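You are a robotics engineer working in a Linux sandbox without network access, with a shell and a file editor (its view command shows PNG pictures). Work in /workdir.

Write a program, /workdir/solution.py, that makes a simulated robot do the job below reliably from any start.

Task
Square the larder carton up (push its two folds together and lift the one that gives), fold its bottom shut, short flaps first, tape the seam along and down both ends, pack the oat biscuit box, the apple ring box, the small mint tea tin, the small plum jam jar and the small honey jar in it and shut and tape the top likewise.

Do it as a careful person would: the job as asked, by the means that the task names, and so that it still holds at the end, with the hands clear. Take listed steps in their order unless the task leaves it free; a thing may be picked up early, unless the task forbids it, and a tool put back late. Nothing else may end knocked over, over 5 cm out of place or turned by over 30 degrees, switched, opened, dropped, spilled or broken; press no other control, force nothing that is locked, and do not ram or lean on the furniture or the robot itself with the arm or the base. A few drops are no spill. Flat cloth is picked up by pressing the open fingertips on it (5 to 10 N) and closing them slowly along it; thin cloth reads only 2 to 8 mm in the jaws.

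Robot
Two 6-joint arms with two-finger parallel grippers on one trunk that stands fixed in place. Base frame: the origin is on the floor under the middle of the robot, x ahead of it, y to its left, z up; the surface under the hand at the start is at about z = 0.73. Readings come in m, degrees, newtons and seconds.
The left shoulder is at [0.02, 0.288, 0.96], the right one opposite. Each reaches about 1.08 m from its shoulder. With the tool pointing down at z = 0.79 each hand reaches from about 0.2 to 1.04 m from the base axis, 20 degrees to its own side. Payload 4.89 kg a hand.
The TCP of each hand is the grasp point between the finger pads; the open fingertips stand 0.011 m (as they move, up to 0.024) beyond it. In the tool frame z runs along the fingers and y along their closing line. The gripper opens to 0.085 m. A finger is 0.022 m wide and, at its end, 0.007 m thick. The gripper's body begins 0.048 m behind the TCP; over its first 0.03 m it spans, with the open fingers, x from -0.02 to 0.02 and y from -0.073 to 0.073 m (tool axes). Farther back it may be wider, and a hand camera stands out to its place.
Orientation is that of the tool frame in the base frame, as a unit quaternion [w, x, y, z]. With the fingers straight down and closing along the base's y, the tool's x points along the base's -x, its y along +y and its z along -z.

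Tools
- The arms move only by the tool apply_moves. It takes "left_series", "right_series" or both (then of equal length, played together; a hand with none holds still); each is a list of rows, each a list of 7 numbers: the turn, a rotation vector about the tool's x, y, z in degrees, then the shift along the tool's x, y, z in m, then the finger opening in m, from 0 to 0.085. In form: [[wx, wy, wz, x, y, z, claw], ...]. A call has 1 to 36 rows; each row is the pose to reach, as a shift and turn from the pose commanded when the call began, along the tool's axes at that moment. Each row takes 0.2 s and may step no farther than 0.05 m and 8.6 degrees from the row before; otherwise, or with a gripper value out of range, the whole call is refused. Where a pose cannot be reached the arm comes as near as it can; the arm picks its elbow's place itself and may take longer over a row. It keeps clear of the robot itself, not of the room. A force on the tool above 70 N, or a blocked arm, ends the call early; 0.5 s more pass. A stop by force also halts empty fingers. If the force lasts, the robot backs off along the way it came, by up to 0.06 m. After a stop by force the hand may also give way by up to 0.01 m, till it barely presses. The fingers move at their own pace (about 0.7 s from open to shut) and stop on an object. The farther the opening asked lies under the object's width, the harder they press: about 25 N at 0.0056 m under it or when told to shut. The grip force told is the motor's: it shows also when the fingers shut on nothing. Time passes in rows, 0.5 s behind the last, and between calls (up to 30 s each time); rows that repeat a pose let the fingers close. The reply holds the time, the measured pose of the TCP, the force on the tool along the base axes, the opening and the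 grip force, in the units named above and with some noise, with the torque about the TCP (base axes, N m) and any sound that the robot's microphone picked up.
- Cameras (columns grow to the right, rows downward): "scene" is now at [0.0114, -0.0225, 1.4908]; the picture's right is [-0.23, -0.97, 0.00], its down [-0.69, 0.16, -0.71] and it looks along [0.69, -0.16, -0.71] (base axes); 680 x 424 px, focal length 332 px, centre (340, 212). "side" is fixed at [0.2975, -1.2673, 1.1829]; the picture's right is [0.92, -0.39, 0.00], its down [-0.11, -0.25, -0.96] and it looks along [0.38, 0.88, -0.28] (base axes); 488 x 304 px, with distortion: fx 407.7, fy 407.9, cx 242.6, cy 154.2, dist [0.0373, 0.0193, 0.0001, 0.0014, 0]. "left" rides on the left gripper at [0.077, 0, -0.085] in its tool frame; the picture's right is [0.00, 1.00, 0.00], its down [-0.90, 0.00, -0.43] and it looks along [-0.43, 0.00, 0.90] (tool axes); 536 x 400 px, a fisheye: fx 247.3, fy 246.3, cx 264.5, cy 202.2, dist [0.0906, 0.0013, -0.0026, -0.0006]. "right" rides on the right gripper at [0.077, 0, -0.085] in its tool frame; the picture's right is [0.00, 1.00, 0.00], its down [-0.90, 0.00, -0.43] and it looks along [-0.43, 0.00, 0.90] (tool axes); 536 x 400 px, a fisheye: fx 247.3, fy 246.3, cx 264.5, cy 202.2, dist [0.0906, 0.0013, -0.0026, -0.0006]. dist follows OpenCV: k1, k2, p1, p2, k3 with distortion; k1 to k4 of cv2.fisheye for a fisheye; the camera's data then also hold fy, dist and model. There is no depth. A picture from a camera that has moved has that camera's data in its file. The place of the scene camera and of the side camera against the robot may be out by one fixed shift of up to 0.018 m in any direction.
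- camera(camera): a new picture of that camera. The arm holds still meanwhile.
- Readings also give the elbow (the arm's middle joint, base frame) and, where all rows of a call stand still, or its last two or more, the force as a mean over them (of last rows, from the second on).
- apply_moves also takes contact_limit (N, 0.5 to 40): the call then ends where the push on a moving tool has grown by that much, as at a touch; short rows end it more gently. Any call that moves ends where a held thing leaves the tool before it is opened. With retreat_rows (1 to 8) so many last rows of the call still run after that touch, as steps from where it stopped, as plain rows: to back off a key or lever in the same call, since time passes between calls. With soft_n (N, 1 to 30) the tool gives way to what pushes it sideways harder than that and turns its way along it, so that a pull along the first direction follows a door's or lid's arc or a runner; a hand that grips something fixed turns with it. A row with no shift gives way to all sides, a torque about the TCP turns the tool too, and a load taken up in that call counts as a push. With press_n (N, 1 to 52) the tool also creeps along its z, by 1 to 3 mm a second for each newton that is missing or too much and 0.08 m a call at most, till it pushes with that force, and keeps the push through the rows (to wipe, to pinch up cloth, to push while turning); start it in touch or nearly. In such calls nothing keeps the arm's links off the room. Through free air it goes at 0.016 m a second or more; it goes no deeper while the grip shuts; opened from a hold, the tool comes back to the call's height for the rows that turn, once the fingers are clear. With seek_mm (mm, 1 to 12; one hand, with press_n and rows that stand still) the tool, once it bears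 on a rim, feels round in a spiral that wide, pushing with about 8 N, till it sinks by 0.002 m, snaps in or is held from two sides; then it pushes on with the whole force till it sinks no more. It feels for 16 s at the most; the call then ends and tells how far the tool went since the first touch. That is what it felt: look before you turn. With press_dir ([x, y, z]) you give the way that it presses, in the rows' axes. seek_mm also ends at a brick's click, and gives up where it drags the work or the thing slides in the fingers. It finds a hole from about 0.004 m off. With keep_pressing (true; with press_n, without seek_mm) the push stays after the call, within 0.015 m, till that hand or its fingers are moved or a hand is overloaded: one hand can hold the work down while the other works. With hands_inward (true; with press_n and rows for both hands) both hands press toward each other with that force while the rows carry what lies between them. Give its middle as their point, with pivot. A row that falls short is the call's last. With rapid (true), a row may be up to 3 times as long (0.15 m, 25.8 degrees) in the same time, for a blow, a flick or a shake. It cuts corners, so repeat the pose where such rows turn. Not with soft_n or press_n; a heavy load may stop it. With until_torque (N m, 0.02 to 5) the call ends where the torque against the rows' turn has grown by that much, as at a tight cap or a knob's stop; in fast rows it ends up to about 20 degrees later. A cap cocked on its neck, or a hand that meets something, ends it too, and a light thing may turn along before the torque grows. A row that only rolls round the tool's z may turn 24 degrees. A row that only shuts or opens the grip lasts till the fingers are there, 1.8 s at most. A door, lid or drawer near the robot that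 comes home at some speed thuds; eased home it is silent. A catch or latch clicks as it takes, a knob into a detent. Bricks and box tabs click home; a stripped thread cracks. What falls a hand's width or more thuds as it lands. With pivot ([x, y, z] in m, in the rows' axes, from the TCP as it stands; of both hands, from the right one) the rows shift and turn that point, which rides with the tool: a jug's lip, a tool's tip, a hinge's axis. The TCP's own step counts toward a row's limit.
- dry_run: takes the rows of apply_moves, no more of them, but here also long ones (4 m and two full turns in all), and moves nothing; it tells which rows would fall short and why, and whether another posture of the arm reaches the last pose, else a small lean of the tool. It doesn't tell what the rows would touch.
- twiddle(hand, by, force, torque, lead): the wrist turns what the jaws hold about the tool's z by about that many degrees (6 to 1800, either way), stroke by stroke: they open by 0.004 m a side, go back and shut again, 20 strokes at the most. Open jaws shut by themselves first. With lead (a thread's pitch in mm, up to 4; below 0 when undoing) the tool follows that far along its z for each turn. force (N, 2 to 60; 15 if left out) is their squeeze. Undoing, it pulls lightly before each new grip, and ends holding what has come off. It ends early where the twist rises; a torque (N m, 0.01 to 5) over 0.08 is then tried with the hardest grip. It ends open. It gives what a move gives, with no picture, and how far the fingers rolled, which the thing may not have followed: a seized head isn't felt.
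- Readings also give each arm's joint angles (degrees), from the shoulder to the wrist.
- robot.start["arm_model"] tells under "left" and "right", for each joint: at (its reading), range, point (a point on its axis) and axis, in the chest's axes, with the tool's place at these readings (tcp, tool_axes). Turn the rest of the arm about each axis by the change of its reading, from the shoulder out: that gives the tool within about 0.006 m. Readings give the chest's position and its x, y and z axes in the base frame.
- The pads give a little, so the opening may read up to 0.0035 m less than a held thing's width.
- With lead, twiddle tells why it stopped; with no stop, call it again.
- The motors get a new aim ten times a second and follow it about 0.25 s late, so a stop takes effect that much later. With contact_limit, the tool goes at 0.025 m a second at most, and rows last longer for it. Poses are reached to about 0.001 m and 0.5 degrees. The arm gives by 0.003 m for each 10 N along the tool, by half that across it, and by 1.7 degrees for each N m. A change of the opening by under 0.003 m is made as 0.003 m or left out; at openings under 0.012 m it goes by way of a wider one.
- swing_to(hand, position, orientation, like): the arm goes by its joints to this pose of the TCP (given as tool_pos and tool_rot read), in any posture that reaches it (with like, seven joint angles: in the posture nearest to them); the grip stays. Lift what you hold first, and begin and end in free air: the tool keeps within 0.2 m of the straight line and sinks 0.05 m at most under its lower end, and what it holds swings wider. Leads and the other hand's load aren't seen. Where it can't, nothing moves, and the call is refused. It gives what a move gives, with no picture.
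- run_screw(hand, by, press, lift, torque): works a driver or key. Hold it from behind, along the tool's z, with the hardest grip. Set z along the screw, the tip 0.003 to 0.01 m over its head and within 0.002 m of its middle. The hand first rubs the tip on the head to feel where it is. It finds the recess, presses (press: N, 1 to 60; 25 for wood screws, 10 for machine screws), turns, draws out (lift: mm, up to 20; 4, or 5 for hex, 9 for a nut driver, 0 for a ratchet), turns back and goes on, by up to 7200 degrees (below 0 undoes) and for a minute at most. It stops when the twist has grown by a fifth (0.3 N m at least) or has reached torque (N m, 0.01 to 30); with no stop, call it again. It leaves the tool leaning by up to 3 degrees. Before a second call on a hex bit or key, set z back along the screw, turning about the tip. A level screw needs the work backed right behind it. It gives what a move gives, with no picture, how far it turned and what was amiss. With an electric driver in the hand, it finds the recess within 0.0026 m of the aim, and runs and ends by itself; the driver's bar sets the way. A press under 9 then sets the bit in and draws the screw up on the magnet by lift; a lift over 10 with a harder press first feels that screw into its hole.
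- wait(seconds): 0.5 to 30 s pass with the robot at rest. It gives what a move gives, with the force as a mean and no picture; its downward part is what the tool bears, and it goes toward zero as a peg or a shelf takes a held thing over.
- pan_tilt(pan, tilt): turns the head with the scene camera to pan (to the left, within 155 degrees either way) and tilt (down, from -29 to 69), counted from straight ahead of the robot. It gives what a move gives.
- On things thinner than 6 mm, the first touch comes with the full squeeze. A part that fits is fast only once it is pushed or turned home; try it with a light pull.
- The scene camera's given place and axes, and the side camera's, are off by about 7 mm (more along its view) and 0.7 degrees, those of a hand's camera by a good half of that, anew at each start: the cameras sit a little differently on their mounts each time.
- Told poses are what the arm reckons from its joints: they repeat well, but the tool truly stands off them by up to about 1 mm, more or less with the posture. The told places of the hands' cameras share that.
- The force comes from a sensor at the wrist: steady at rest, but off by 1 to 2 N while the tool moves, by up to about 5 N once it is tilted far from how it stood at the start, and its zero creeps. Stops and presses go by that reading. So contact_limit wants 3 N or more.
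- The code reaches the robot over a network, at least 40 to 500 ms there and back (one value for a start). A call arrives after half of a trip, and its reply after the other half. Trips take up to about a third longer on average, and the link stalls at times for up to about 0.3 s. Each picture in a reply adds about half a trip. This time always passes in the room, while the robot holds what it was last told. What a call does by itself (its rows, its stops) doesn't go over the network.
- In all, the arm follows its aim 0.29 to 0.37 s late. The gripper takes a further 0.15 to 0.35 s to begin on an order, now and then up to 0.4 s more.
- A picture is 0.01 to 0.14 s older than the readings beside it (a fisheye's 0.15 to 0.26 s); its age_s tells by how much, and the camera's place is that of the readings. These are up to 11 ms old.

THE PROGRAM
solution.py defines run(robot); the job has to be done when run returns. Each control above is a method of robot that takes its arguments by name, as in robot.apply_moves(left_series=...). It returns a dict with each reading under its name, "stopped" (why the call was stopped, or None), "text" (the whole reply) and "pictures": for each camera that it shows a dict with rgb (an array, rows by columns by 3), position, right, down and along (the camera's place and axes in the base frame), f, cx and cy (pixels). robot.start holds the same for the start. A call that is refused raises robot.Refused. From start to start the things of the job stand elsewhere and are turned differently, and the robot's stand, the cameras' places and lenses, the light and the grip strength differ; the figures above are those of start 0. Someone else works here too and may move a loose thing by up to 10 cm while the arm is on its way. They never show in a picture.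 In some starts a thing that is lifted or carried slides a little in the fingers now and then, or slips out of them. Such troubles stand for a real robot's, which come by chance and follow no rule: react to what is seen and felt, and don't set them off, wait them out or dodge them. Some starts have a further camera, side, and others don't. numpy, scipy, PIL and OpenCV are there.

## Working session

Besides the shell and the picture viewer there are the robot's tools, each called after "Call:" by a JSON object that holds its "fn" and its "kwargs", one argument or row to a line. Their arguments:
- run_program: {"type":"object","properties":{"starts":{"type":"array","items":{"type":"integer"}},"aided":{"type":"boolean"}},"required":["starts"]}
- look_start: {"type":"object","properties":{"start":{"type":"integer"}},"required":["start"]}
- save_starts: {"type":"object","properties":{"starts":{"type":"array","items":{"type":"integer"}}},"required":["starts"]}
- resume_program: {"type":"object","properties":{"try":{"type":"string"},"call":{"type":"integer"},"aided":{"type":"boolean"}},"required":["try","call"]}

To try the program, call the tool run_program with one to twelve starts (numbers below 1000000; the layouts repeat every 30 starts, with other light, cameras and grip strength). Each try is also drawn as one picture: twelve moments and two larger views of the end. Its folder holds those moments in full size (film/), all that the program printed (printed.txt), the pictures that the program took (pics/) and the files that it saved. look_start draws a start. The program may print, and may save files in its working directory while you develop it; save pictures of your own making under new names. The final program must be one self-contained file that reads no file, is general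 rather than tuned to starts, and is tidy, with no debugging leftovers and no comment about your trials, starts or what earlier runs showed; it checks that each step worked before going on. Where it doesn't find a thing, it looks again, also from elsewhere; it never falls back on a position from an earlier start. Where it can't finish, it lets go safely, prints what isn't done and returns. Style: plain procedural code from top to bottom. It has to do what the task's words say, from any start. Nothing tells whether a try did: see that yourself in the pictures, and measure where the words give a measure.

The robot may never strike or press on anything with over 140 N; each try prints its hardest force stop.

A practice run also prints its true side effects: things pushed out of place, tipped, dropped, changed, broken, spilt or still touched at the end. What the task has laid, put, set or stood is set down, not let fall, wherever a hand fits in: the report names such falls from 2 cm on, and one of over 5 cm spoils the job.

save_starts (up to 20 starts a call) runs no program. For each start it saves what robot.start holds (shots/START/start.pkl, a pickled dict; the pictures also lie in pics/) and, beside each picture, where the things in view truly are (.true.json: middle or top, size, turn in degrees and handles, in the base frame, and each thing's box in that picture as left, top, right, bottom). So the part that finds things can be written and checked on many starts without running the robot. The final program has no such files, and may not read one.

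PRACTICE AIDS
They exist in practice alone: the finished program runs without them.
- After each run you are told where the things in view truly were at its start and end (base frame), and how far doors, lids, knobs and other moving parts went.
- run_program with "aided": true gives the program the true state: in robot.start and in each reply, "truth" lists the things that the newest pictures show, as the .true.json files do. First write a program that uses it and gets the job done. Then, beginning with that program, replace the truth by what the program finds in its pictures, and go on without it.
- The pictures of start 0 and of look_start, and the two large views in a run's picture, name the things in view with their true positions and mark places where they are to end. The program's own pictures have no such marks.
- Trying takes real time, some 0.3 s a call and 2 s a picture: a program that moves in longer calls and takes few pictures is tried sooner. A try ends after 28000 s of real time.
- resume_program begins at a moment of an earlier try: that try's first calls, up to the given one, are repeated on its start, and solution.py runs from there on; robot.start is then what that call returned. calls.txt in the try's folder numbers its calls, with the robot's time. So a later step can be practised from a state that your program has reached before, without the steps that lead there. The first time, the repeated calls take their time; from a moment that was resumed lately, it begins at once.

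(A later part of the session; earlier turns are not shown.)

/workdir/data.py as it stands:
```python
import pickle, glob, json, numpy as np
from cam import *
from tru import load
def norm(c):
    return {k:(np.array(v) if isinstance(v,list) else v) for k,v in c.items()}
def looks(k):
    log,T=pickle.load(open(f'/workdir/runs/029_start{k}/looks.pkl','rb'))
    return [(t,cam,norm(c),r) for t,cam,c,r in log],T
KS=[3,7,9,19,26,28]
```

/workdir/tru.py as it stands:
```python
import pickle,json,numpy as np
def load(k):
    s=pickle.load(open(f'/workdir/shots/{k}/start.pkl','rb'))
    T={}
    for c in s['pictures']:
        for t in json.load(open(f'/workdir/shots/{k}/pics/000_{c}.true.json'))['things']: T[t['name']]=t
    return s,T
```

```bash
cd /workdir; ls; cat t_gunreach.py; cat fakeall.sh; cat build.sh; cat strip.py
```

```text
__pycache__
build.sh
cam.py
coarse.pkl
data.py
dev.py
ed.py
exp_drop.py
exp_edge.py
exp_gundrop.py
exp_lay.py
exp_long.py
exp_looks.py
exp_square.py
exp_stand.py
exp_tape1.py
fake.py
fakeall.sh
feas.py
final.py
g1.py
g10.py
g11.py
g2.py
g3.py
g4.py
g5.py
g6.py
g7.py
g8.py
g9.py
lay.py
leaf.pkl
lib.py
main.py
offs.sh
ov.py
pics
rec.py
rolls.py
runs
sheet.py
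shots
show.py
solution.py
src
src_057
src_062
src_064
src_065
start0
strip.py
t102.py
t102b.py
t103.py
t_close.py
t_col.py
t_false.py
t_fit.py
t_goods.py
t_gunreach.py
t_gunroom.py
t_hue2.py
t_hues.py
t_laid.py
t_lay.py
t_leaf.py
t_leaf2.py
t_left.py
t_stance.py
t_table.py
tru.py
vis.py
walls.py
work.pkl
wrapper.py
"""Reach of the gun's carry for perturbed gun and carton poses."""
import numpy as np, main as M, pickle, collections
from tru import load
from data import norm
C=pickle.load(open('coarse.pkl','rb')); A=np.array; S=M.STATE; rng=np.random.default_rng(0)
def play(way,step=0.04,turn=8.0,**k):
    rows=M.rows_along(way,step,turn)
    for r in rows:
        q=M.joints_for('right',*r['right'][:2])
        if q is None or q[2]<8 or np.any(q<M.JOINT_RANGE[:,0]-10) or np.any(q>M.JOINT_RANGE[:,1]+3): raise M.Failed('path '+str(None if q is None else q.round()))
        if 'q' in S and abs(q-S['q']).max()>40: raise M.Failed('jump')
        S['q']=q; S['low']=min(S['low'],q[2])
    S.update(rows[-1])
M.play=play; M.gun_in_hand=lambda:True; M.release_gun=lambda:None
bad=collections.Counter(); n=0; lows=[]
for k in range(30):
    s,T=load(k); t=M.table_map(M.develop(norm(s['pictures']['scene']))); w=M.choose_work_place(t,C[k][0])
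    for i in range(8):
        g=C[k][1]+rng.normal(0,1,3)*[0.012,0.012,4]; c=w+rng.normal(0,1,3)*[0.006,0.006,1.5]; end=('bottom','top')[i%2]
        S.clear(); S.update({'carton':c,'gun place':g,'gun grip':(40,M.GUN_GRIP),'taping':(c,end),'path shift':np.zeros(3),'low':99}); n+=1; at='lift'
        try:
            way=M.gun_lift(g,42,M.GUN_GRIP,[0])[1]; S['right']=way[0]; M.move('right',*way); at='swivel'
            over,hanging,_=M.roller(M.HALF_X,0,90,0,0,0.04); M.swivel_to(hanging); at='rise'
            M.move('right',M.raised('right',(S['right'][0],hanging,0.0),over[2])); at='over'
            M.move('right',*[M.roller(M.HALF_X,0,90,0,0,gap) for gap in (0.045,0.015)]); at='along'
            S['station']=(-0.1134,-0.058,180,42); M.move('right',M.roller(-0.1134,-0.058,180,42,0)); at='off'; M.lift_off(); at='return'; M.return_gun(); lows.append(S['low'])
        except M.Failed as e: bad[k,at,str(e)[:60]]+=1
print(n,'tries; least elbow',np.percentile(lows,[0,10,50]).round()); [print(b,v) for b,v in bad.items()]
#!/bin/sh
seq 0 29 | xargs -P 2 -n 3 python3 fake.py > /tmp/fake.txt 2>&1
python3 - <<'E'
import re
t=open('/tmp/fake.txt').read()
b=sorted(re.split(r'(?m)^(?=--- )',t)[1:], key=lambda x:int(x.split()[1]))
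print(re.sub(r' +',' ',''.join(x if x.count('\n')>1 else x.replace('\n',' ') for x in b).replace('-45. ','').replace('work ',''))[:7000])
E
#!/bin/sh
cat /workdir/src/*.py > /workdir/main.py
"""main.py without the development hooks -> final.py"""
import re
s = open('/workdir/main.py').read()
s = s[:s.index('\n\ndef note(')]
s = re.sub(r'(?m)^ *(note|checkpoint)\(.*\n', '', s)
open('/workdir/final.py', 'w').write(s)
compile(s, 'final.py', 'exec')
```

```bash
cd /workdir; cat src/e_tape.py; cat src/g_run.py
```

```text
# ---------------------------------------------------------------- taping

def tool_in_gun(slant):
    return frame([sin(slant), 0, -cos(slant)], X)


def find_gun():
    guess = STATE['gun']
    for swivel in (20, -80, 150, 35):
        view = look('right', placed([0, 0, 0.05], guess), 0.27, swivel)
        pose, score = search(view, GUN, guess, 0.12, 40, 0.006)
        note('gun', pose, score, view=view, body=GUN)
        if score > 0.55 and np.linalg.norm(pose[:2] - guess[:2]) < 0.05:
            STATE['gun'] = pose
            return pose
        guess = pose if score > 0.55 else find_on_table('tape gun', GUN, 0, 180)
    raise Failed('the tape gun is not to be seen')


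def gun_lift(pose, slant, grip, pulls):
    """The nearest place to this pose where the arm can tip the gun up on its nose and lift it, and the aims for that.

    The nose is drawn toward the table's edge only as far as the reach needs.
    """
    home = level(BASE['right'] - placed(grip, pose))

    def way(place, draw):
        start, aims = placed(grip, place), []
        for angle in np.linspace(0, GUN_TIP, 21):
            gun = rot(UP, place[2]) @ rot(Y, angle)
            aims.append((start - (gun @ (GUN_NOSE - grip))[2] * UP + home * draw * (angle / GUN_TIP) ** 1.5, gun @ tool_in_gun(slant), 0.0))
        away = aims[-1][0] - placed([0, 0, 0], STATE['carton'])
        return aims + [shifted(aims[-1], 0.03 * UP + 0.015 * home + max(0, 0.3 - np.hypot(*away[:2])) * level(away))]

    for pull, twist in sorted(product(pulls, range(-16, 17, 4)), key=lambda change: change[0] / 0.03 + abs(change[1]) / 16):
        place = pose + [*pull * home[:2], twist]
        for draw in np.arange(-0.08, 0.25, 0.02):
            aims = way(place, draw)
            if reaches('right', *aims):
                return place, aims
    raise Failed('the tape gun\'s place is out of reach')


def swivel_between(first, second):
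    return np.degrees(np.arctan2(second[1, 1], second[0, 1]) - np.arctan2(first[1, 1], first[0, 1])) % 360


def swivel_to(axes):
    """Turn the right hand about the upright to about these axes, the way round that its wrist allows."""
    position, now, opening = STATE['right']
    ahead = swivel_between(now, axes)

    def way(angle):
        return [(position, rot(UP, part) @ now, opening) for part in np.linspace(0, angle, 30)]
    move('right', *way(first_in_reach('right', sorted((ahead, ahead - 360), key=abs), way)))


def grip_gun(point, axes):
    grasp = point, axes, 0.05
    travel('right', shifted(grasp, -0.07 * grasp[1][:, 2] + 0.02 * UP), 0.95)
    if move('right', shifted(grasp, -0.04 * grasp[1][:, 2]), grasp, step=0.005, hold=2, touch=10):
        raise Failed('the fingers met something on the way to the gun\'s handle')
    width = set_jaws('right', 0)
    note('gun grip', width, force('right'))
    if not 0.015 < width < 0.027:
        raise Failed('the gun\'s handle is not in the jaws')


def release_gun():
    STATE['put down'] = {}
    set_jaws('right', 0.05)
    nudge('right', -0.06 * STATE['right'][1][:, 2] + 0.02 * UP, step=0.02)


def slide_gun(pose, place):
    """Slide the lying gun to a place and turn it as it lay there."""
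    def way(choice):
        slant, twist, turn = choice
        return [(placed([*GUN_GRIP[:2], 0.005], passed, TABLE + GUN_MIDDLE), rot(UP, passed[2]) @ tool_in_gun(slant) @ rot(UP, twist), 0.0)
                for passed in np.linspace(pose, [*place[:2], pose[2] + turn], 24)]

    ahead = (place[2] - pose[2]) % 360
    choices = [(slant, twist, turn) for turn in sorted((ahead, ahead - 360), key=abs) for slant in (0, 15, -12) for twist in (0, 180)]
    aims = way(first_in_reach('right', choices, way))
    grip_gun(*aims[0][:2])
    STATE['put down'] = {'right': release_gun}
    move('right', *aims, step=0.01, turn=5, hold=2)
    release_gun()
    STATE['gun'] = place


def take_gun():
    """Pick the gun up. If it has fallen and lies otherwise than before, it is first brought back to its place."""
    pose = find_gun()
    place = STATE.get('gun place', pose)
    if cos(pose[2] - place[2]) < cos(25) or np.linalg.norm(pose[:2] - place[:2]) > 0.08:
        slide_gun(pose, place)
        pose = find_gun()
    way = gun_lift(pose, GUN_SLANT, GUN_GRIP, [0])[1]
    grip_gun(placed(GUN_GRIP, pose, TABLE + GUN_MIDDLE), way[0][1])
    STATE.setdefault('gun place', pose + STATE['gun offset'])
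    STATE['put down'], STATE['gun grip'] = {'right': return_gun}, (GUN_SLANT, GUN_GRIP)
    move('right', *way, step=0.02, hold=2)


def gun_in_hand():
    """Whether the roll is seen in the hand. From it follow the tool's slant against the gun and the gripped point."""
    view = snap('right')
    position, axes, _ = read_aim('right')

    def roll(v):
        gun = axes @ tool_in_gun(v[0]).T
        return {layer: [position + (parts[0] - GUN_MIDDLE * UP - v[1:]) @ gun.T - TABLE * UP] for layer, parts in GUN.items()}
    fit = np.append(*STATE['gun grip'])
    for gap in (16, 6, 2):
        fit = polish(lambda v: agreement(view, roll(v), np.zeros(3), gap), fit, gap * A([0.2, 4e-4, 2e-4, 4e-4]))
    seen = agreement(view, roll(fit), np.zeros(3)) > 0.5
    note('in hand', fit[0], fit[1:] * 1000, agreement(view, roll(fit), np.zeros(3)), view=view, pose=np.zeros(3), body=roll(fit))
    if seen:
        STATE['gun grip'] = fit[0], fit[1:]
    return seen


def return_gun():
    gun_in_hand()
    place, way = gun_lift(STATE['gun place'], *STATE['gun grip'], (0, 0.01, 0.02, 0.03))
    (position, axes, _), (now, held, _) = way[-1], STATE['right']
    move('right', raised('right', (position, held, 0.0), now[2]), (position, rot(UP, swivel_between(axes, held)) @ axes, 0.0), step=0.03)
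    swivel_to(axes)
    move('right', *way[::-1], step=0.02, hold=1)
    note('gun down', force('right'), place - STATE['gun place'])
    STATE['gun'], STATE['gun offset'] = place, STATE.pop('gun place') - place
    release_gun()


def hold_flaps(pose, end):
    """Press both long flaps shut with the left hand's fingers, which follow the flaps inward."""
    ex = axes_of(pose)[0]

    def holder(lean, angle, up=0.0):
        point = placed([-0.07, 0, LONG_CREASE + 0.051 * cos(angle) + CARD * sin(angle) + up], pose, MIDDLE[end])
        opening = 2 * (HALF_Y - 0.051 * sin(angle) + CARD * cos(angle))
        return tip_at(point, frame(sin(lean) * ex - cos(lean) * UP, -UP), opening, (0.011, 0))

    lean = first_in_reach('left', range(40, 60, 3), lambda a: [holder(a, 45, 0.045), holder(a, 90)])
    travel('left', holder(lean, 45, 0.045))
    unloaded = force('left')
    move('left', *[holder(lean, angle, -0.004 * (angle - 45) / 45) for angle in range(45, 91, 3)], step=0.01)
    move('left', holder(lean, 90, -0.012), step=0.003, hold=2)
    press_down(unloaded, 18, 'long flaps held')


def hold_beside_seam(pose, end):
    """Move the left hand off the seam, onto the carton's far edge, leaning out of the gun's way."""
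    def holder(choice, up):
        lean, x, bearing = choice
        point = placed([x, 0.062, LONG_CREASE + CARD + up], pose, MIDDLE[end])
        toward = rot(UP, pose[2] - bearing) @ X
        axes = frame(sin(lean) * toward - cos(lean) * UP, np.cross(UP, toward))
        return tip_at(point, axes, 0, (0, -0.007 * np.sign(axes[2, 1])))

    choice = first_in_reach('left', product((48, 56, 64), (-0.055, -0.075, -0.095), range(50, 15, -4)), lambda c: [holder(c, 0.02), holder(c, 0)])
    nudge('left', 0.02 * UP, step=0.005)
    move('left', holder(choice, 0.02), step=0.02, hold=2)
    unloaded = force('left')
    move('left', holder(choice, -0.01), step=0.004, hold=2)
    press_down(unloaded, 20, 'carton held')


def slit(view, pose, end, xs, ys):
    """How strongly the dark line of an untaped seam shows at these places on the carton's top."""
    points = placed(box(xs, ys, [LONG_CREASE + CARD]), pose, MIDDLE[end]).reshape(len(xs), len(ys), 3)
    right, seam, left = (sample(view, 'bright', points + aside * axes_of(pose)[1]) for aside in (-0.004, 0, 0.004))
    return np.nan_to_num(np.clip(np.minimum(left, right) - seam, 0, 1))


def seam_offset(pose, end, tape_web):
    """How far the seam lies to the side of the gun's tape, as the left hand's camera sees them."""
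    view = snap('left')
    shifts = np.arange(-0.024, 0.024, 0.0005)
    dark = slit(view, pose, end, np.arange(-0.1, 0.03, 0.003), shifts).mean(0)
    tape = agreement(view, tape_web, np.zeros(3), 2, shifts=shifts[:, None, None] * axes_of(pose)[1])
    note('seam', shifts[dark.argmax()], dark.max(), 'tape', shifts[tape.argmax()], tape.max(), view=view, body=tape_web, pose=np.zeros(3))
    return shifts[dark.argmax()] - shifts[tape.argmax()] if dark.max() > 0.25 and tape.max() > 0.25 else 0


def roller(x, z, facing, lean, push, gap=0.0):
    """The aim that presses the gun's roller on a point of the seam's path. It allows for the give of arm and grip.

    The point lies x along the seam and z over it, on a face turned up from the far end wall by facing.
    """
    (pose, end), (slant, grip) = STATE['taping'], STATE['gun grip']
    ex, ey = axes_of(pose)
    normal, back = cos(facing) * ex + sin(facing) * UP, sin(facing) * ex - cos(facing) * UP
    nose = sin(lean) * ex - cos(lean) * UP
    gun = np.column_stack([nose, np.cross(-ey, nose), -ey])
    lever = gun @ (ROLLER - grip)
    load = push * (normal + 0.25 * back)
    swing = unit(np.cross(ey, lever))
    give = 0.0004 * (load - 4.5 * UP) + 0.0018 * np.dot(load - 1.9 * UP, swing) * swing
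    centre = placed([x, 0, LONG_CREASE + CARD + z], pose, MIDDLE[end]) + (ROLLER_RADIUS + gap) * normal
    return centre + STATE['path shift'] - give - lever, gun @ tool_in_gun(slant), 0.0


def hover(*station):
    STATE['station'] = station
    move('right', roller(*station, 0, 0.012), step=0.015, hold=2)
    STATE['unloaded'] = force('right')


def roll(*stations):
    STATE['station'], STATE['heard'] = stations[-1][:4], ''
    if move('right', *[roller(*station) for station in stations], step=0.004, turn=4, hold=2, touch=20):
        raise Failed('the tape gun is caught on the carton')
    note('roll', stations[-1], (force('right') - STATE['unloaded']) @ rot(UP, STATE['taping'][0][2]), STATE['reply']['right_width'], STATE['path shift'] @ rot(UP, STATE['taping'][0][2]) * 1000)


def settle(x, z, facing, lean, push):
    """Press the roller on one point, and shift the whole path until the push there is as planned."""
    normal = cos(facing) * axes_of(STATE['taping'][0])[0] + sin(facing) * UP
    give = np.dot(roller(x, z, facing, lean, 0)[0] - roller(x, z, facing, lean, 1)[0], normal)
    for _ in range(5):
        roll((x, z, facing, lean, push))
        excess = np.dot(force('right') - STATE['unloaded'], normal) - push
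        STATE['path shift'] = STATE['path shift'] + np.clip(excess * give, -0.005, 0.005) * normal
        if abs(excess) < 2:
            return
    raise Failed('the carton is not felt under the roller')


def lift_off():
    x, z, facing, lean = STATE['station']
    move('right', roller(x, z, facing, lean, 0, 0.03), step=0.008)
    move('right', roller(x, 0.07, facing, 15, 0, 0.035), step=0.02)


def tab_laid(end, wall):
    """Whether tape has been heard to come off the roll on this end wall."""
    if 'rip' in STATE['heard']:
        STATE['tabs'].add((end, wall))
    return (end, wall) in STATE['tabs']


def lay_strip(pose, end):
    """Roll one strip up the far end wall, along the seam and down the near end wall, and cut it."""
    ex, ey = axes_of(pose)
    edge = HALF_X + CARD
    STATE['path shift'] = STATE['path shift'] - 0.04 * ey
    hover(0.095, 0, 90, 28)
    settle(0.095, 0, 90, 28, 7)
    nudge('right', 0.02 * UP, step=0.01)
    STATE['path shift'] = STATE['path shift'] + 0.04 * ey - 0.001 * UP
    lean = first_in_reach('right', (-20, -10, 0), lambda a: [roller(edge, z, 0, a, 0, 0.02) for z in (0.02, -TAB)])
    move('right', roller(edge, 0.02, 0, lean, 0, 0.015), step=0.02)
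    for aside in (0, 0.007, -0.014):
        STATE['path shift'] = STATE['path shift'] + aside * ey
        hover(edge, -TAB, 0, lean)
        settle(edge, -TAB, 0, lean, 5)
        roll((edge, -TAB, 0, lean, 8), (edge, 0.035 - TAB, 0, lean, 8))
        if tab_laid(end, 'far'):
            break
        nudge('right', 0.02 * ex, step=0.01)
    else:
        raise Failed('the tape does not take')
    roll(*[(edge, 0, facing, lean + (10 - lean) * facing / 90, 7.5) for facing in range(0, 91, 15)])
    for x, lean in ((0.1, 19), (0.07, 30), (0.02, 30)):
        settle(x, 0, 90, lean, 9)
    roll((0.02, 0, 90, 30, 6))
    hold_beside_seam(pose, end)
    for x, lean in ((0.02, 30), (-0.035, 42), (-0.09, 55)):
        settle(x, 0, 90, lean, 8.5)
    roll((-edge, 0, 90, 60, 7.5), (-edge - 0.015, 0, 90, 62, 5))
    STATE['path shift'] = STATE['path shift'] - 0.004 * ex
    roll((-edge, -0.014, 180, 62, 0, 0.004), (-edge, -0.017, 180, 62, 3))
    settle(-edge, -0.017, 180, 62, 6.5)
    roll((-edge, -TAB, 180, 62, 8))
    tab_laid(end, 'near')
    for lean in (50, 42, 34):
        roll((-edge, -TAB, 180, lean, 6))
        if 'snap' in STATE['heard']:
            break


def tape_seam(pose, end):
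    STATE['taping'], STATE['path shift'] = (pose, end), np.zeros(3)
    over, hanging, _ = roller(HALF_X, 0, 90, 0, 0, 0.04)
    swivel_to(hanging)
    move('right', raised('right', (STATE['right'][0], hanging, 0.0), over[2]), step=0.02, hold=2)
    if not gun_in_hand():
        raise Failed('the tape gun is not seen in the hand')
    slant, grip = STATE['gun grip']
    move('right', *[roller(HALF_X, 0, 90, 0, 0, gap) for gap in (0.045, 0.015)], step=0.03, hold=2)
    position, axes, _ = read_aim('right')
    web = [position + (part - grip) @ (axes @ tool_in_gun(slant).T).T - TABLE * UP for part in TAPE_WEB]
    STATE['path shift'] = seam_offset(pose, end, {'tape': web}) * axes_of(pose)[1]
    try:
        lay_strip(pose, end)
    finally:
        if STATE['put down']:
            lift_off()
    nudge('left', 0.03 * UP, step=0.01)


def check_tape(end):
    pose = find_carton(partial(standing_carton, end, 0, 90, 90, 90, 90))[0]
    view = snap('right')
    bare = slit(view, pose, end, np.arange(-0.099, 0.1, 0.002), np.arange(-0.01, 0.01, 0.0005)).reshape(10, 10, -1).mean(1).max()
    band = sample(view, 'orange', placed(box(np.arange(-0.1, 0.1, 0.02), [0, 0.04], [LONG_CREASE + CARD]), pose, MIDDLE[end]))
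    note('taped', bare, np.max(band[::2] - band[1::2]))
    if bare > 0.3 or not np.any(band[::2] - band[1::2] > 0.2):
        raise Failed('the seam is not taped all along')
    if (end, 'near') not in STATE['tabs']:
        raise Failed('the tape does not go down the near end')


def tape(end):
    pose = find_carton(partial(standing_carton, end, 0, 86, 86), (46, 46), (90, 90))[0]
    park('right')
    hold_flaps(pose, end)
    pose = find_carton(partial(standing_carton, end, 0, 90, 90, 90, 90))[0]
    take_gun()
    checkpoint('gun in hand', pose=pose)
    tape_seam(pose, end)
    return_gun()
    park('left')
    check_tape(end)


# ---------------------------------------------------------------- the job

def survey():
    calibrate()
    STATE['gun'] = find_on_table('tape gun', GUN, 0, 180)
    STATE['table'] = table = table_map(snap('scene'))
    STATE['work'] = choose_work_place(table, STATE['carton'])
    red = table['grid'][table['red']]
    if not len(red):
        raise Failed('the goods are not to be seen')
    STATE['last seen'] = dict.fromkeys(PLACES, min(red, key=lambda spot: np.linalg.norm(red - spot, axis=1).sum()))
    note('survey', STATE['gun'], STATE['work'], STATE['last seen']['honey jar'])


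STEPS = [
    ('find the carton, the tape gun and the goods', survey),
    ('square the carton up', square_up),
    ('stand it bottom up', partial(stand_up, 'bottom')),
    ('fold the bottom shut', partial(fold_flaps, 'bottom')),
    ('tape the bottom', partial(tape, 'bottom')),
    ('tip the carton over', tip_over),
    ('stand it top up', partial(stand_up, 'top')),
    *[('pack the ' + name, partial(pack, list(PLACES)[i:])) for i, name in enumerate(PLACES)],
    ('fold the top shut', partial(fold_flaps, 'top')),
    ('tape the top', partial(tape, 'top')),
    ('take the hands away', partial(park, 'left', 'right')),
]


def begin(robot):
    STATE.update({'robot': robot, 'reply': robot.start, 'put down': {}, 'heard': '', 'tabs': set(), 'push': 43, 'shoves': [], 'goods': {},
                  'gun offset': np.zeros(3), 'scene shift': np.zeros(3), 'mount': {camera: np.zeros(6) for camera in ('scene', *BASE)}})
    for hand in BASE:
        STATE[hand] = (None, None, OPEN)
        STATE[hand] = read_aim(hand)


def worked(name, step):
    try:
        step()
    except (Failed, STATE['robot'].Refused) as trouble:
        print(f'{name}: {trouble}')
        return False
    return True


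def lower_and_open(hand):
    nudge(hand, (TABLE - STATE[hand][0][2]) * UP, step=0.005, touch=4)
    set_jaws(hand, STATE['reply'][hand + '_width'] + 0.015)


def withdraw(hand):
    if force(hand)[2] > 8:
        nudge(hand, 0.015 * UP, step=0.005)
    if STATE[hand][0][2] < CLEAR - 0.05:
        nudge(hand, 0.005 * UP - 0.03 * STATE[hand][1][:, 2], step=0.01)
    park(hand)


def swing_home(hand):
    position, axes, _ = parking(hand)
    STATE['reply'] = STATE['robot'].swing_to(hand=hand, position=position.tolist(), orientation=np.roll(Rotation.from_matrix(axes).as_quat(), 1).tolist(),
                                             like=np.insert(joints_for(hand, position, axes), 2, 0).tolist())
    STATE[hand] = read_aim(hand)


def back_off():
    """After a failure: put down what is held and take the hands away."""
    for hand in BASE:
        for _ in range(2):
            if hand in STATE['put down']:
                worked('put down', STATE['put down'][hand])
        if STATE['put down'].pop(hand, None):
            worked('let go', partial(lower_and_open, hand))
    for hand in BASE:
        if not worked('take the hand away', partial(withdraw, hand)):
            worked('swing the hand away', partial(swing_home, hand))


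def run(robot):
    begin(robot)
    for done, (name, step) in enumerate(STEPS):
        for _ in range(4):
            if worked(name, step):
                break
            back_off()
        else:
            print('Not done:', '; '.join(name for name, _ in STEPS[done:-1]))
            return
    print('The carton is packed and taped shut.')


def note(*args, **kw):
    pass


def checkpoint(*args, **kw):
    pass
```

```bash
cd /workdir; cp final.py final_065.py; cp final.py solution.py; sed -i 's/^M.play=play; /M.play=play; M.force=lambda h: np.zeros(3); /' t_gunreach.py; ./build.sh; time python t_gunreach.py 2>&1 | tail -30
```

```text
240 tries; least elbow [18. 20. 33.]
real	0m28.661s
user	0m28.172s
sys	0m0.419s
```

```bash
cd /workdir; cat exp_gundrop.py; cat wrapper.py; diff src/e_tape.py src_065/e_tape.py | head -150
```

```text
import sys
sys.path.insert(0, '/workdir')
import dev, main as M
from main import *

def run(robot):
    dev.start(robot)
    M.survey()
    STATE['carton'] = STATE['work']
    rng = np.random.default_rng(int(robot.start['left_tool_pos'][0] * 1e4))
    play0, B = M.play, {}
    def play(way, step=0.04, turn=8.0, hold=0, touch=None):
        if B and STATE['put down'].get('right') is M.return_gun:
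            rows = rows_along(way, step, turn)
            if B['n'] < len(rows):
                k = B.pop('n'); STATE['put down'] = {}
                play0(rows[:k] + [{'right': (*r['right'][:2], 0.036)} for r in rows[k:k + 3]], 0.05, 8.6, 2)
                dev.print('  DROPPED', rows[k]['right'][0].round(3))
                raise Failed('test drop')
            B['n'] -= len(rows)
        return play0(way, step, turn, hold, touch)
    M.play = play
    def carry():
        M.take_gun()
        STATE['taping'], STATE['path shift'] = (STATE['work'], 'bottom'), np.zeros(3)
        over, hanging, _ = M.roller(HALF_X, 0, 90, 0, 0, 0.04)
        M.swivel_to(hanging)
        M.move('right', M.raised('right', (STATE['right'][0], hanging, 0.0), over[2]), step=0.02, hold=2)
        dev.print('in hand', M.gun_in_hand())
        M.return_gun()
    for n in (None, rng.integers(24, 30), rng.integers(30, 38), rng.integers(38, 47), rng.integers(47, 58), None):
        B.clear()
        if n: B['n'] = int(n)
        dev.print('== drop at', n)
        for i in range(3):
            had = bool(B)
            if dev.attempt(carry, 'carry'): break
            M.back_off()
            if had and not B: 
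                STATE['robot'].camera(camera='scene'); dev.print('   lies', [(t['centre'], t['yaw'], t['tilt']) for k, t in dev.D['truth'].items() if 'gun' in k])
        else:
            dev.print('GAVE UP'); return
import sys
sys.path.insert(0, '/workdir')
import dev
from main import *

def run(robot):
    dev.start(robot)
    dev.steps()
21,24c21
<     """The nearest place to this pose where the arm can tip the gun up on its nose and lift it, and the aims for that.
< 
<     The nose is drawn toward the table's edge only as far as the reach needs.
<     """
---
>     """The nearest place to this pose where the arm can tip the gun up on its nose and lift it, and the aims for that."""
29c26
<         for angle in np.linspace(0, GUN_TIP, 21):
---
>         for angle in np.linspace(0, 65, 25):
31,33c28,31
<             aims.append((start - (gun @ (GUN_NOSE - grip))[2] * UP + home * draw * (angle / GUN_TIP) ** 1.5, gun @ tool_in_gun(slant), 0.0))
<         away = aims[-1][0] - placed([0, 0, 0], STATE['carton'])
<         return aims + [shifted(aims[-1], 0.03 * UP + 0.015 * home + max(0, 0.3 - np.hypot(*away[:2])) * level(away))]
---
>             aims.append((start - (gun @ (GUN_NOSE - grip))[2] * UP + home * draw * angle / 65, gun @ tool_in_gun(slant), 0.0))
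>         hanging = rot(UP, place[2]) @ rot(Y, 90) @ tool_in_gun(slant)
>         spot = BASE['right'] - 0.52 * home
>         return aims + [shifted(aims[-1], 0.03 * UP + 0.01 * home), (A([*spot[:2], TABLE + 0.31]), hanging, 0.0)]
37c35
<         for draw in np.arange(-0.08, 0.25, 0.02):
---
>         for draw in np.arange(0, 0.25, 0.02):
44,47d41
< def swivel_between(first, second):
<     return np.degrees(np.arctan2(second[1, 1], second[0, 1]) - np.arctan2(first[1, 1], first[0, 1])) % 360
< 
< 
51c45
<     ahead = swivel_between(now, axes)
---
>     ahead = np.degrees(np.arctan2(axes[1, 1], axes[0, 1]) - np.arctan2(now[1, 1], now[0, 1])) % 360
58,59c52,55
< def grip_gun(point, axes):
<     grasp = point, axes, 0.05
---
> def take_gun():
>     pose = find_gun()
>     way = gun_lift(pose, GUN_SLANT, GUN_GRIP, [0])[1]
>     grasp = placed(GUN_GRIP, pose, TABLE + GUN_MIDDLE), way[0][1], 0.05
67,100d62
< 
< 
< def release_gun():
<     STATE['put down'] = {}
<     set_jaws('right', 0.05)
<     nudge('right', -0.06 * STATE['right'][1][:, 2] + 0.02 * UP, step=0.02)
< 
< 
< def slide_gun(pose, place):
<     """Slide the lying gun to a place and turn it as it lay there."""
<     def way(choice):
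<         slant, twist, turn = choice
<         return [(placed([*GUN_GRIP[:2], 0.005], passed, TABLE + GUN_MIDDLE), rot(UP, passed[2]) @ tool_in_gun(slant) @ rot(UP, twist), 0.0)
<                 for passed in np.linspace(pose, [*place[:2], pose[2] + turn], 24)]
< 
<     ahead = (place[2] - pose[2]) % 360
<     choices = [(slant, twist, turn) for turn in sorted((ahead, ahead - 360), key=abs) for slant in (0, 15, -12) for twist in (0, 180)]
<     aims = way(first_in_reach('right', choices, way))
<     grip_gun(*aims[0][:2])
<     STATE['put down'] = {'right': release_gun}
<     move('right', *aims, step=0.01, turn=5, hold=2)
<     release_gun()
<     STATE['gun'] = place
< 
< 
< def take_gun():
<     """Pick the gun up. If it has fallen and lies otherwise than before, it is first brought back to its place."""
<     pose = find_gun()
<     place = STATE.get('gun place', pose)
<     if cos(pose[2] - place[2]) < cos(25) or np.linalg.norm(pose[:2] - place[:2]) > 0.08:
<         slide_gun(pose, place)
<         pose = find_gun()
<     way = gun_lift(pose, GUN_SLANT, GUN_GRIP, [0])[1]
<     grip_gun(placed(GUN_GRIP, pose, TABLE + GUN_MIDDLE), way[0][1])
127,129c89,90
<     (position, axes, _), (now, held, _) = way[-1], STATE['right']
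<     move('right', raised('right', (position, held, 0.0), now[2]), (position, rot(UP, swivel_between(axes, held)) @ axes, 0.0), step=0.03)
<     swivel_to(axes)
---
>     move('right', (way[-1][0], *STATE['right'][1:]), step=0.03)
>     swivel_to(way[-1][1])
132,133c93,95
<     STATE['gun'], STATE['gun offset'] = place, STATE.pop('gun place') - place
<     release_gun()
---
>     STATE['put down'], STATE['gun'], STATE['gun offset'] = {}, place, STATE.pop('gun place') - place
>     set_jaws('right', 0.05)
>     nudge('right', -0.06 * STATE['right'][1][:, 2] + 0.02 * UP, step=0.02)
232a195
>     above = roller(x, 0.07, facing, 15, 0, 0.035)
234c197
<     move('right', roller(x, 0.07, facing, 15, 0, 0.035), step=0.02)
---
>     move('right', above, shifted(above, -0.15 * axes_of(STATE['taping'][0])[1]), step=0.02)
286,288c249
<     over, hanging, _ = roller(HALF_X, 0, 90, 0, 0, 0.04)
<     swivel_to(hanging)
<     move('right', raised('right', (STATE['right'][0], hanging, 0.0), over[2]), step=0.02, hold=2)
---
>     swivel_to(roller(0, 0, 90, 0, 0)[1])
292c253
<     move('right', *[roller(HALF_X, 0, 90, 0, 0, gap) for gap in (0.045, 0.015)], step=0.03, hold=2)
---
>     move('right', *[roller(HALF_X, 0, 90, 0, 0, gap) for gap in (0.06, 0.015)], step=0.03, hold=2)
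324d284
<     return_gun()
325a286
>     return_gun()
```

```bash
cd /workdir; ./fakeall.sh | head -c 1500; echo; grep -ciE 'cannot|!!|error' /tmp/fake.txt; sed -i 's/for n in (None, rng.integers(24, 30), rng.integers(30, 38), rng.integers(38, 47), rng.integers(47, 58), None):/for n in (None, rng.integers(14, 20), rng.integers(21, 24), rng.integers(24, 30), rng.integers(30, 38), rng.integers(38, 47), None):/' exp_gundrop.py; cp exp_gundrop.py solution.py
```

```text
--- 0 [ 0.73 -0.27 ] t=1177 cpu=15 6 --- 1 [ 0.82 -0.21 ] t=1259 cpu=17 8 --- 2 [ 0.78 -0.18 ] t=1116 cpu=14 5 --- 3 [ 0.84 -0.17 -46. ] t=1372 cpu=20 10 --- 4 [ 0.64 -0.19 ] t=1180 cpu=17 6 --- 5 [ 0.78 -0.28 ] t=1265 cpu=19 8 --- 6 [ 0.74 -0.17 ] t=1345 cpu=21 10 --- 7 [ 0.87 -0.33 -49. ] t=1128 cpu=12 5
 square the carton up left knuckle plum 4 touch_down:660
--- 8 [ 0.77 -0.23 ] t=1267 cpu=16 8 --- 9 [ 0.72 -0.19 ] t=1264 cpu=20 8 --- 10 [ 0.77 -0.27 ] t=1277 cpu=16 8 --- 11 [ 0.74 -0.25 ] t=1134 cpu=12 5 --- 12 [ 0.74 -0.35 ] t=1132 cpu=13 5 --- 13 [ 0.76 -0.19 ] t=1116 cpu=13 5 --- 14 [ 0.77 -0.31 ] t=1174 cpu=13 6 --- 15 [ 0.78 -0.25 ] t=1128 cpu=14 5 --- 16 [ 0.75 -0.22 ] t=1173 cpu=14 6
 square the carton up left knuckle plum 2 square_up:708
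--- 17 [ 0.84 -0.24 -46. ] t=1258 cpu=16 8 --- 18 [ 0.75 -0.27 ] t=1130 cpu=11 5 --- 19 [ 0.74 -0.27 ] t=1224 cpu=15 7 --- 20 [ 0.8 -0.28 ] t=1347 cpu=20 9
 square the carton up right joint gun 4 touch_down:660
--- 21 [ 0.84 -0.17 -46. ] t=1378 cpu=18 10 --- 22 [ 0.84 -0.24 -46. ] t=1219 cpu=16 7 --- 23 [ 0.78 -0.14 ] t=1246 cpu=16 8
 square the carton up left knuckle plum 3 square_up:705
 square the carton up left knuckle honey 3 square_up:708
--- 24 [ 0.78 -0.3 ] t=1129 cpu=13 5 --- 25 [ 0.68 -0.26 ] t=1167 cpu=14 6 --- 26 [ 0.89 -0.3 -50. ] t=1293 cpu=18 8 min:l(0, 40, 0, 0.02) --- 27 [ 0.78 -0.21 ] t=1209 cpu=15 7 --- 28 [ 0.73 -0.25 ] t=1117 cpu=14 5 --- 29 [ 0.79 -0.18 ] t=1187 cpu=13 6 

0
```

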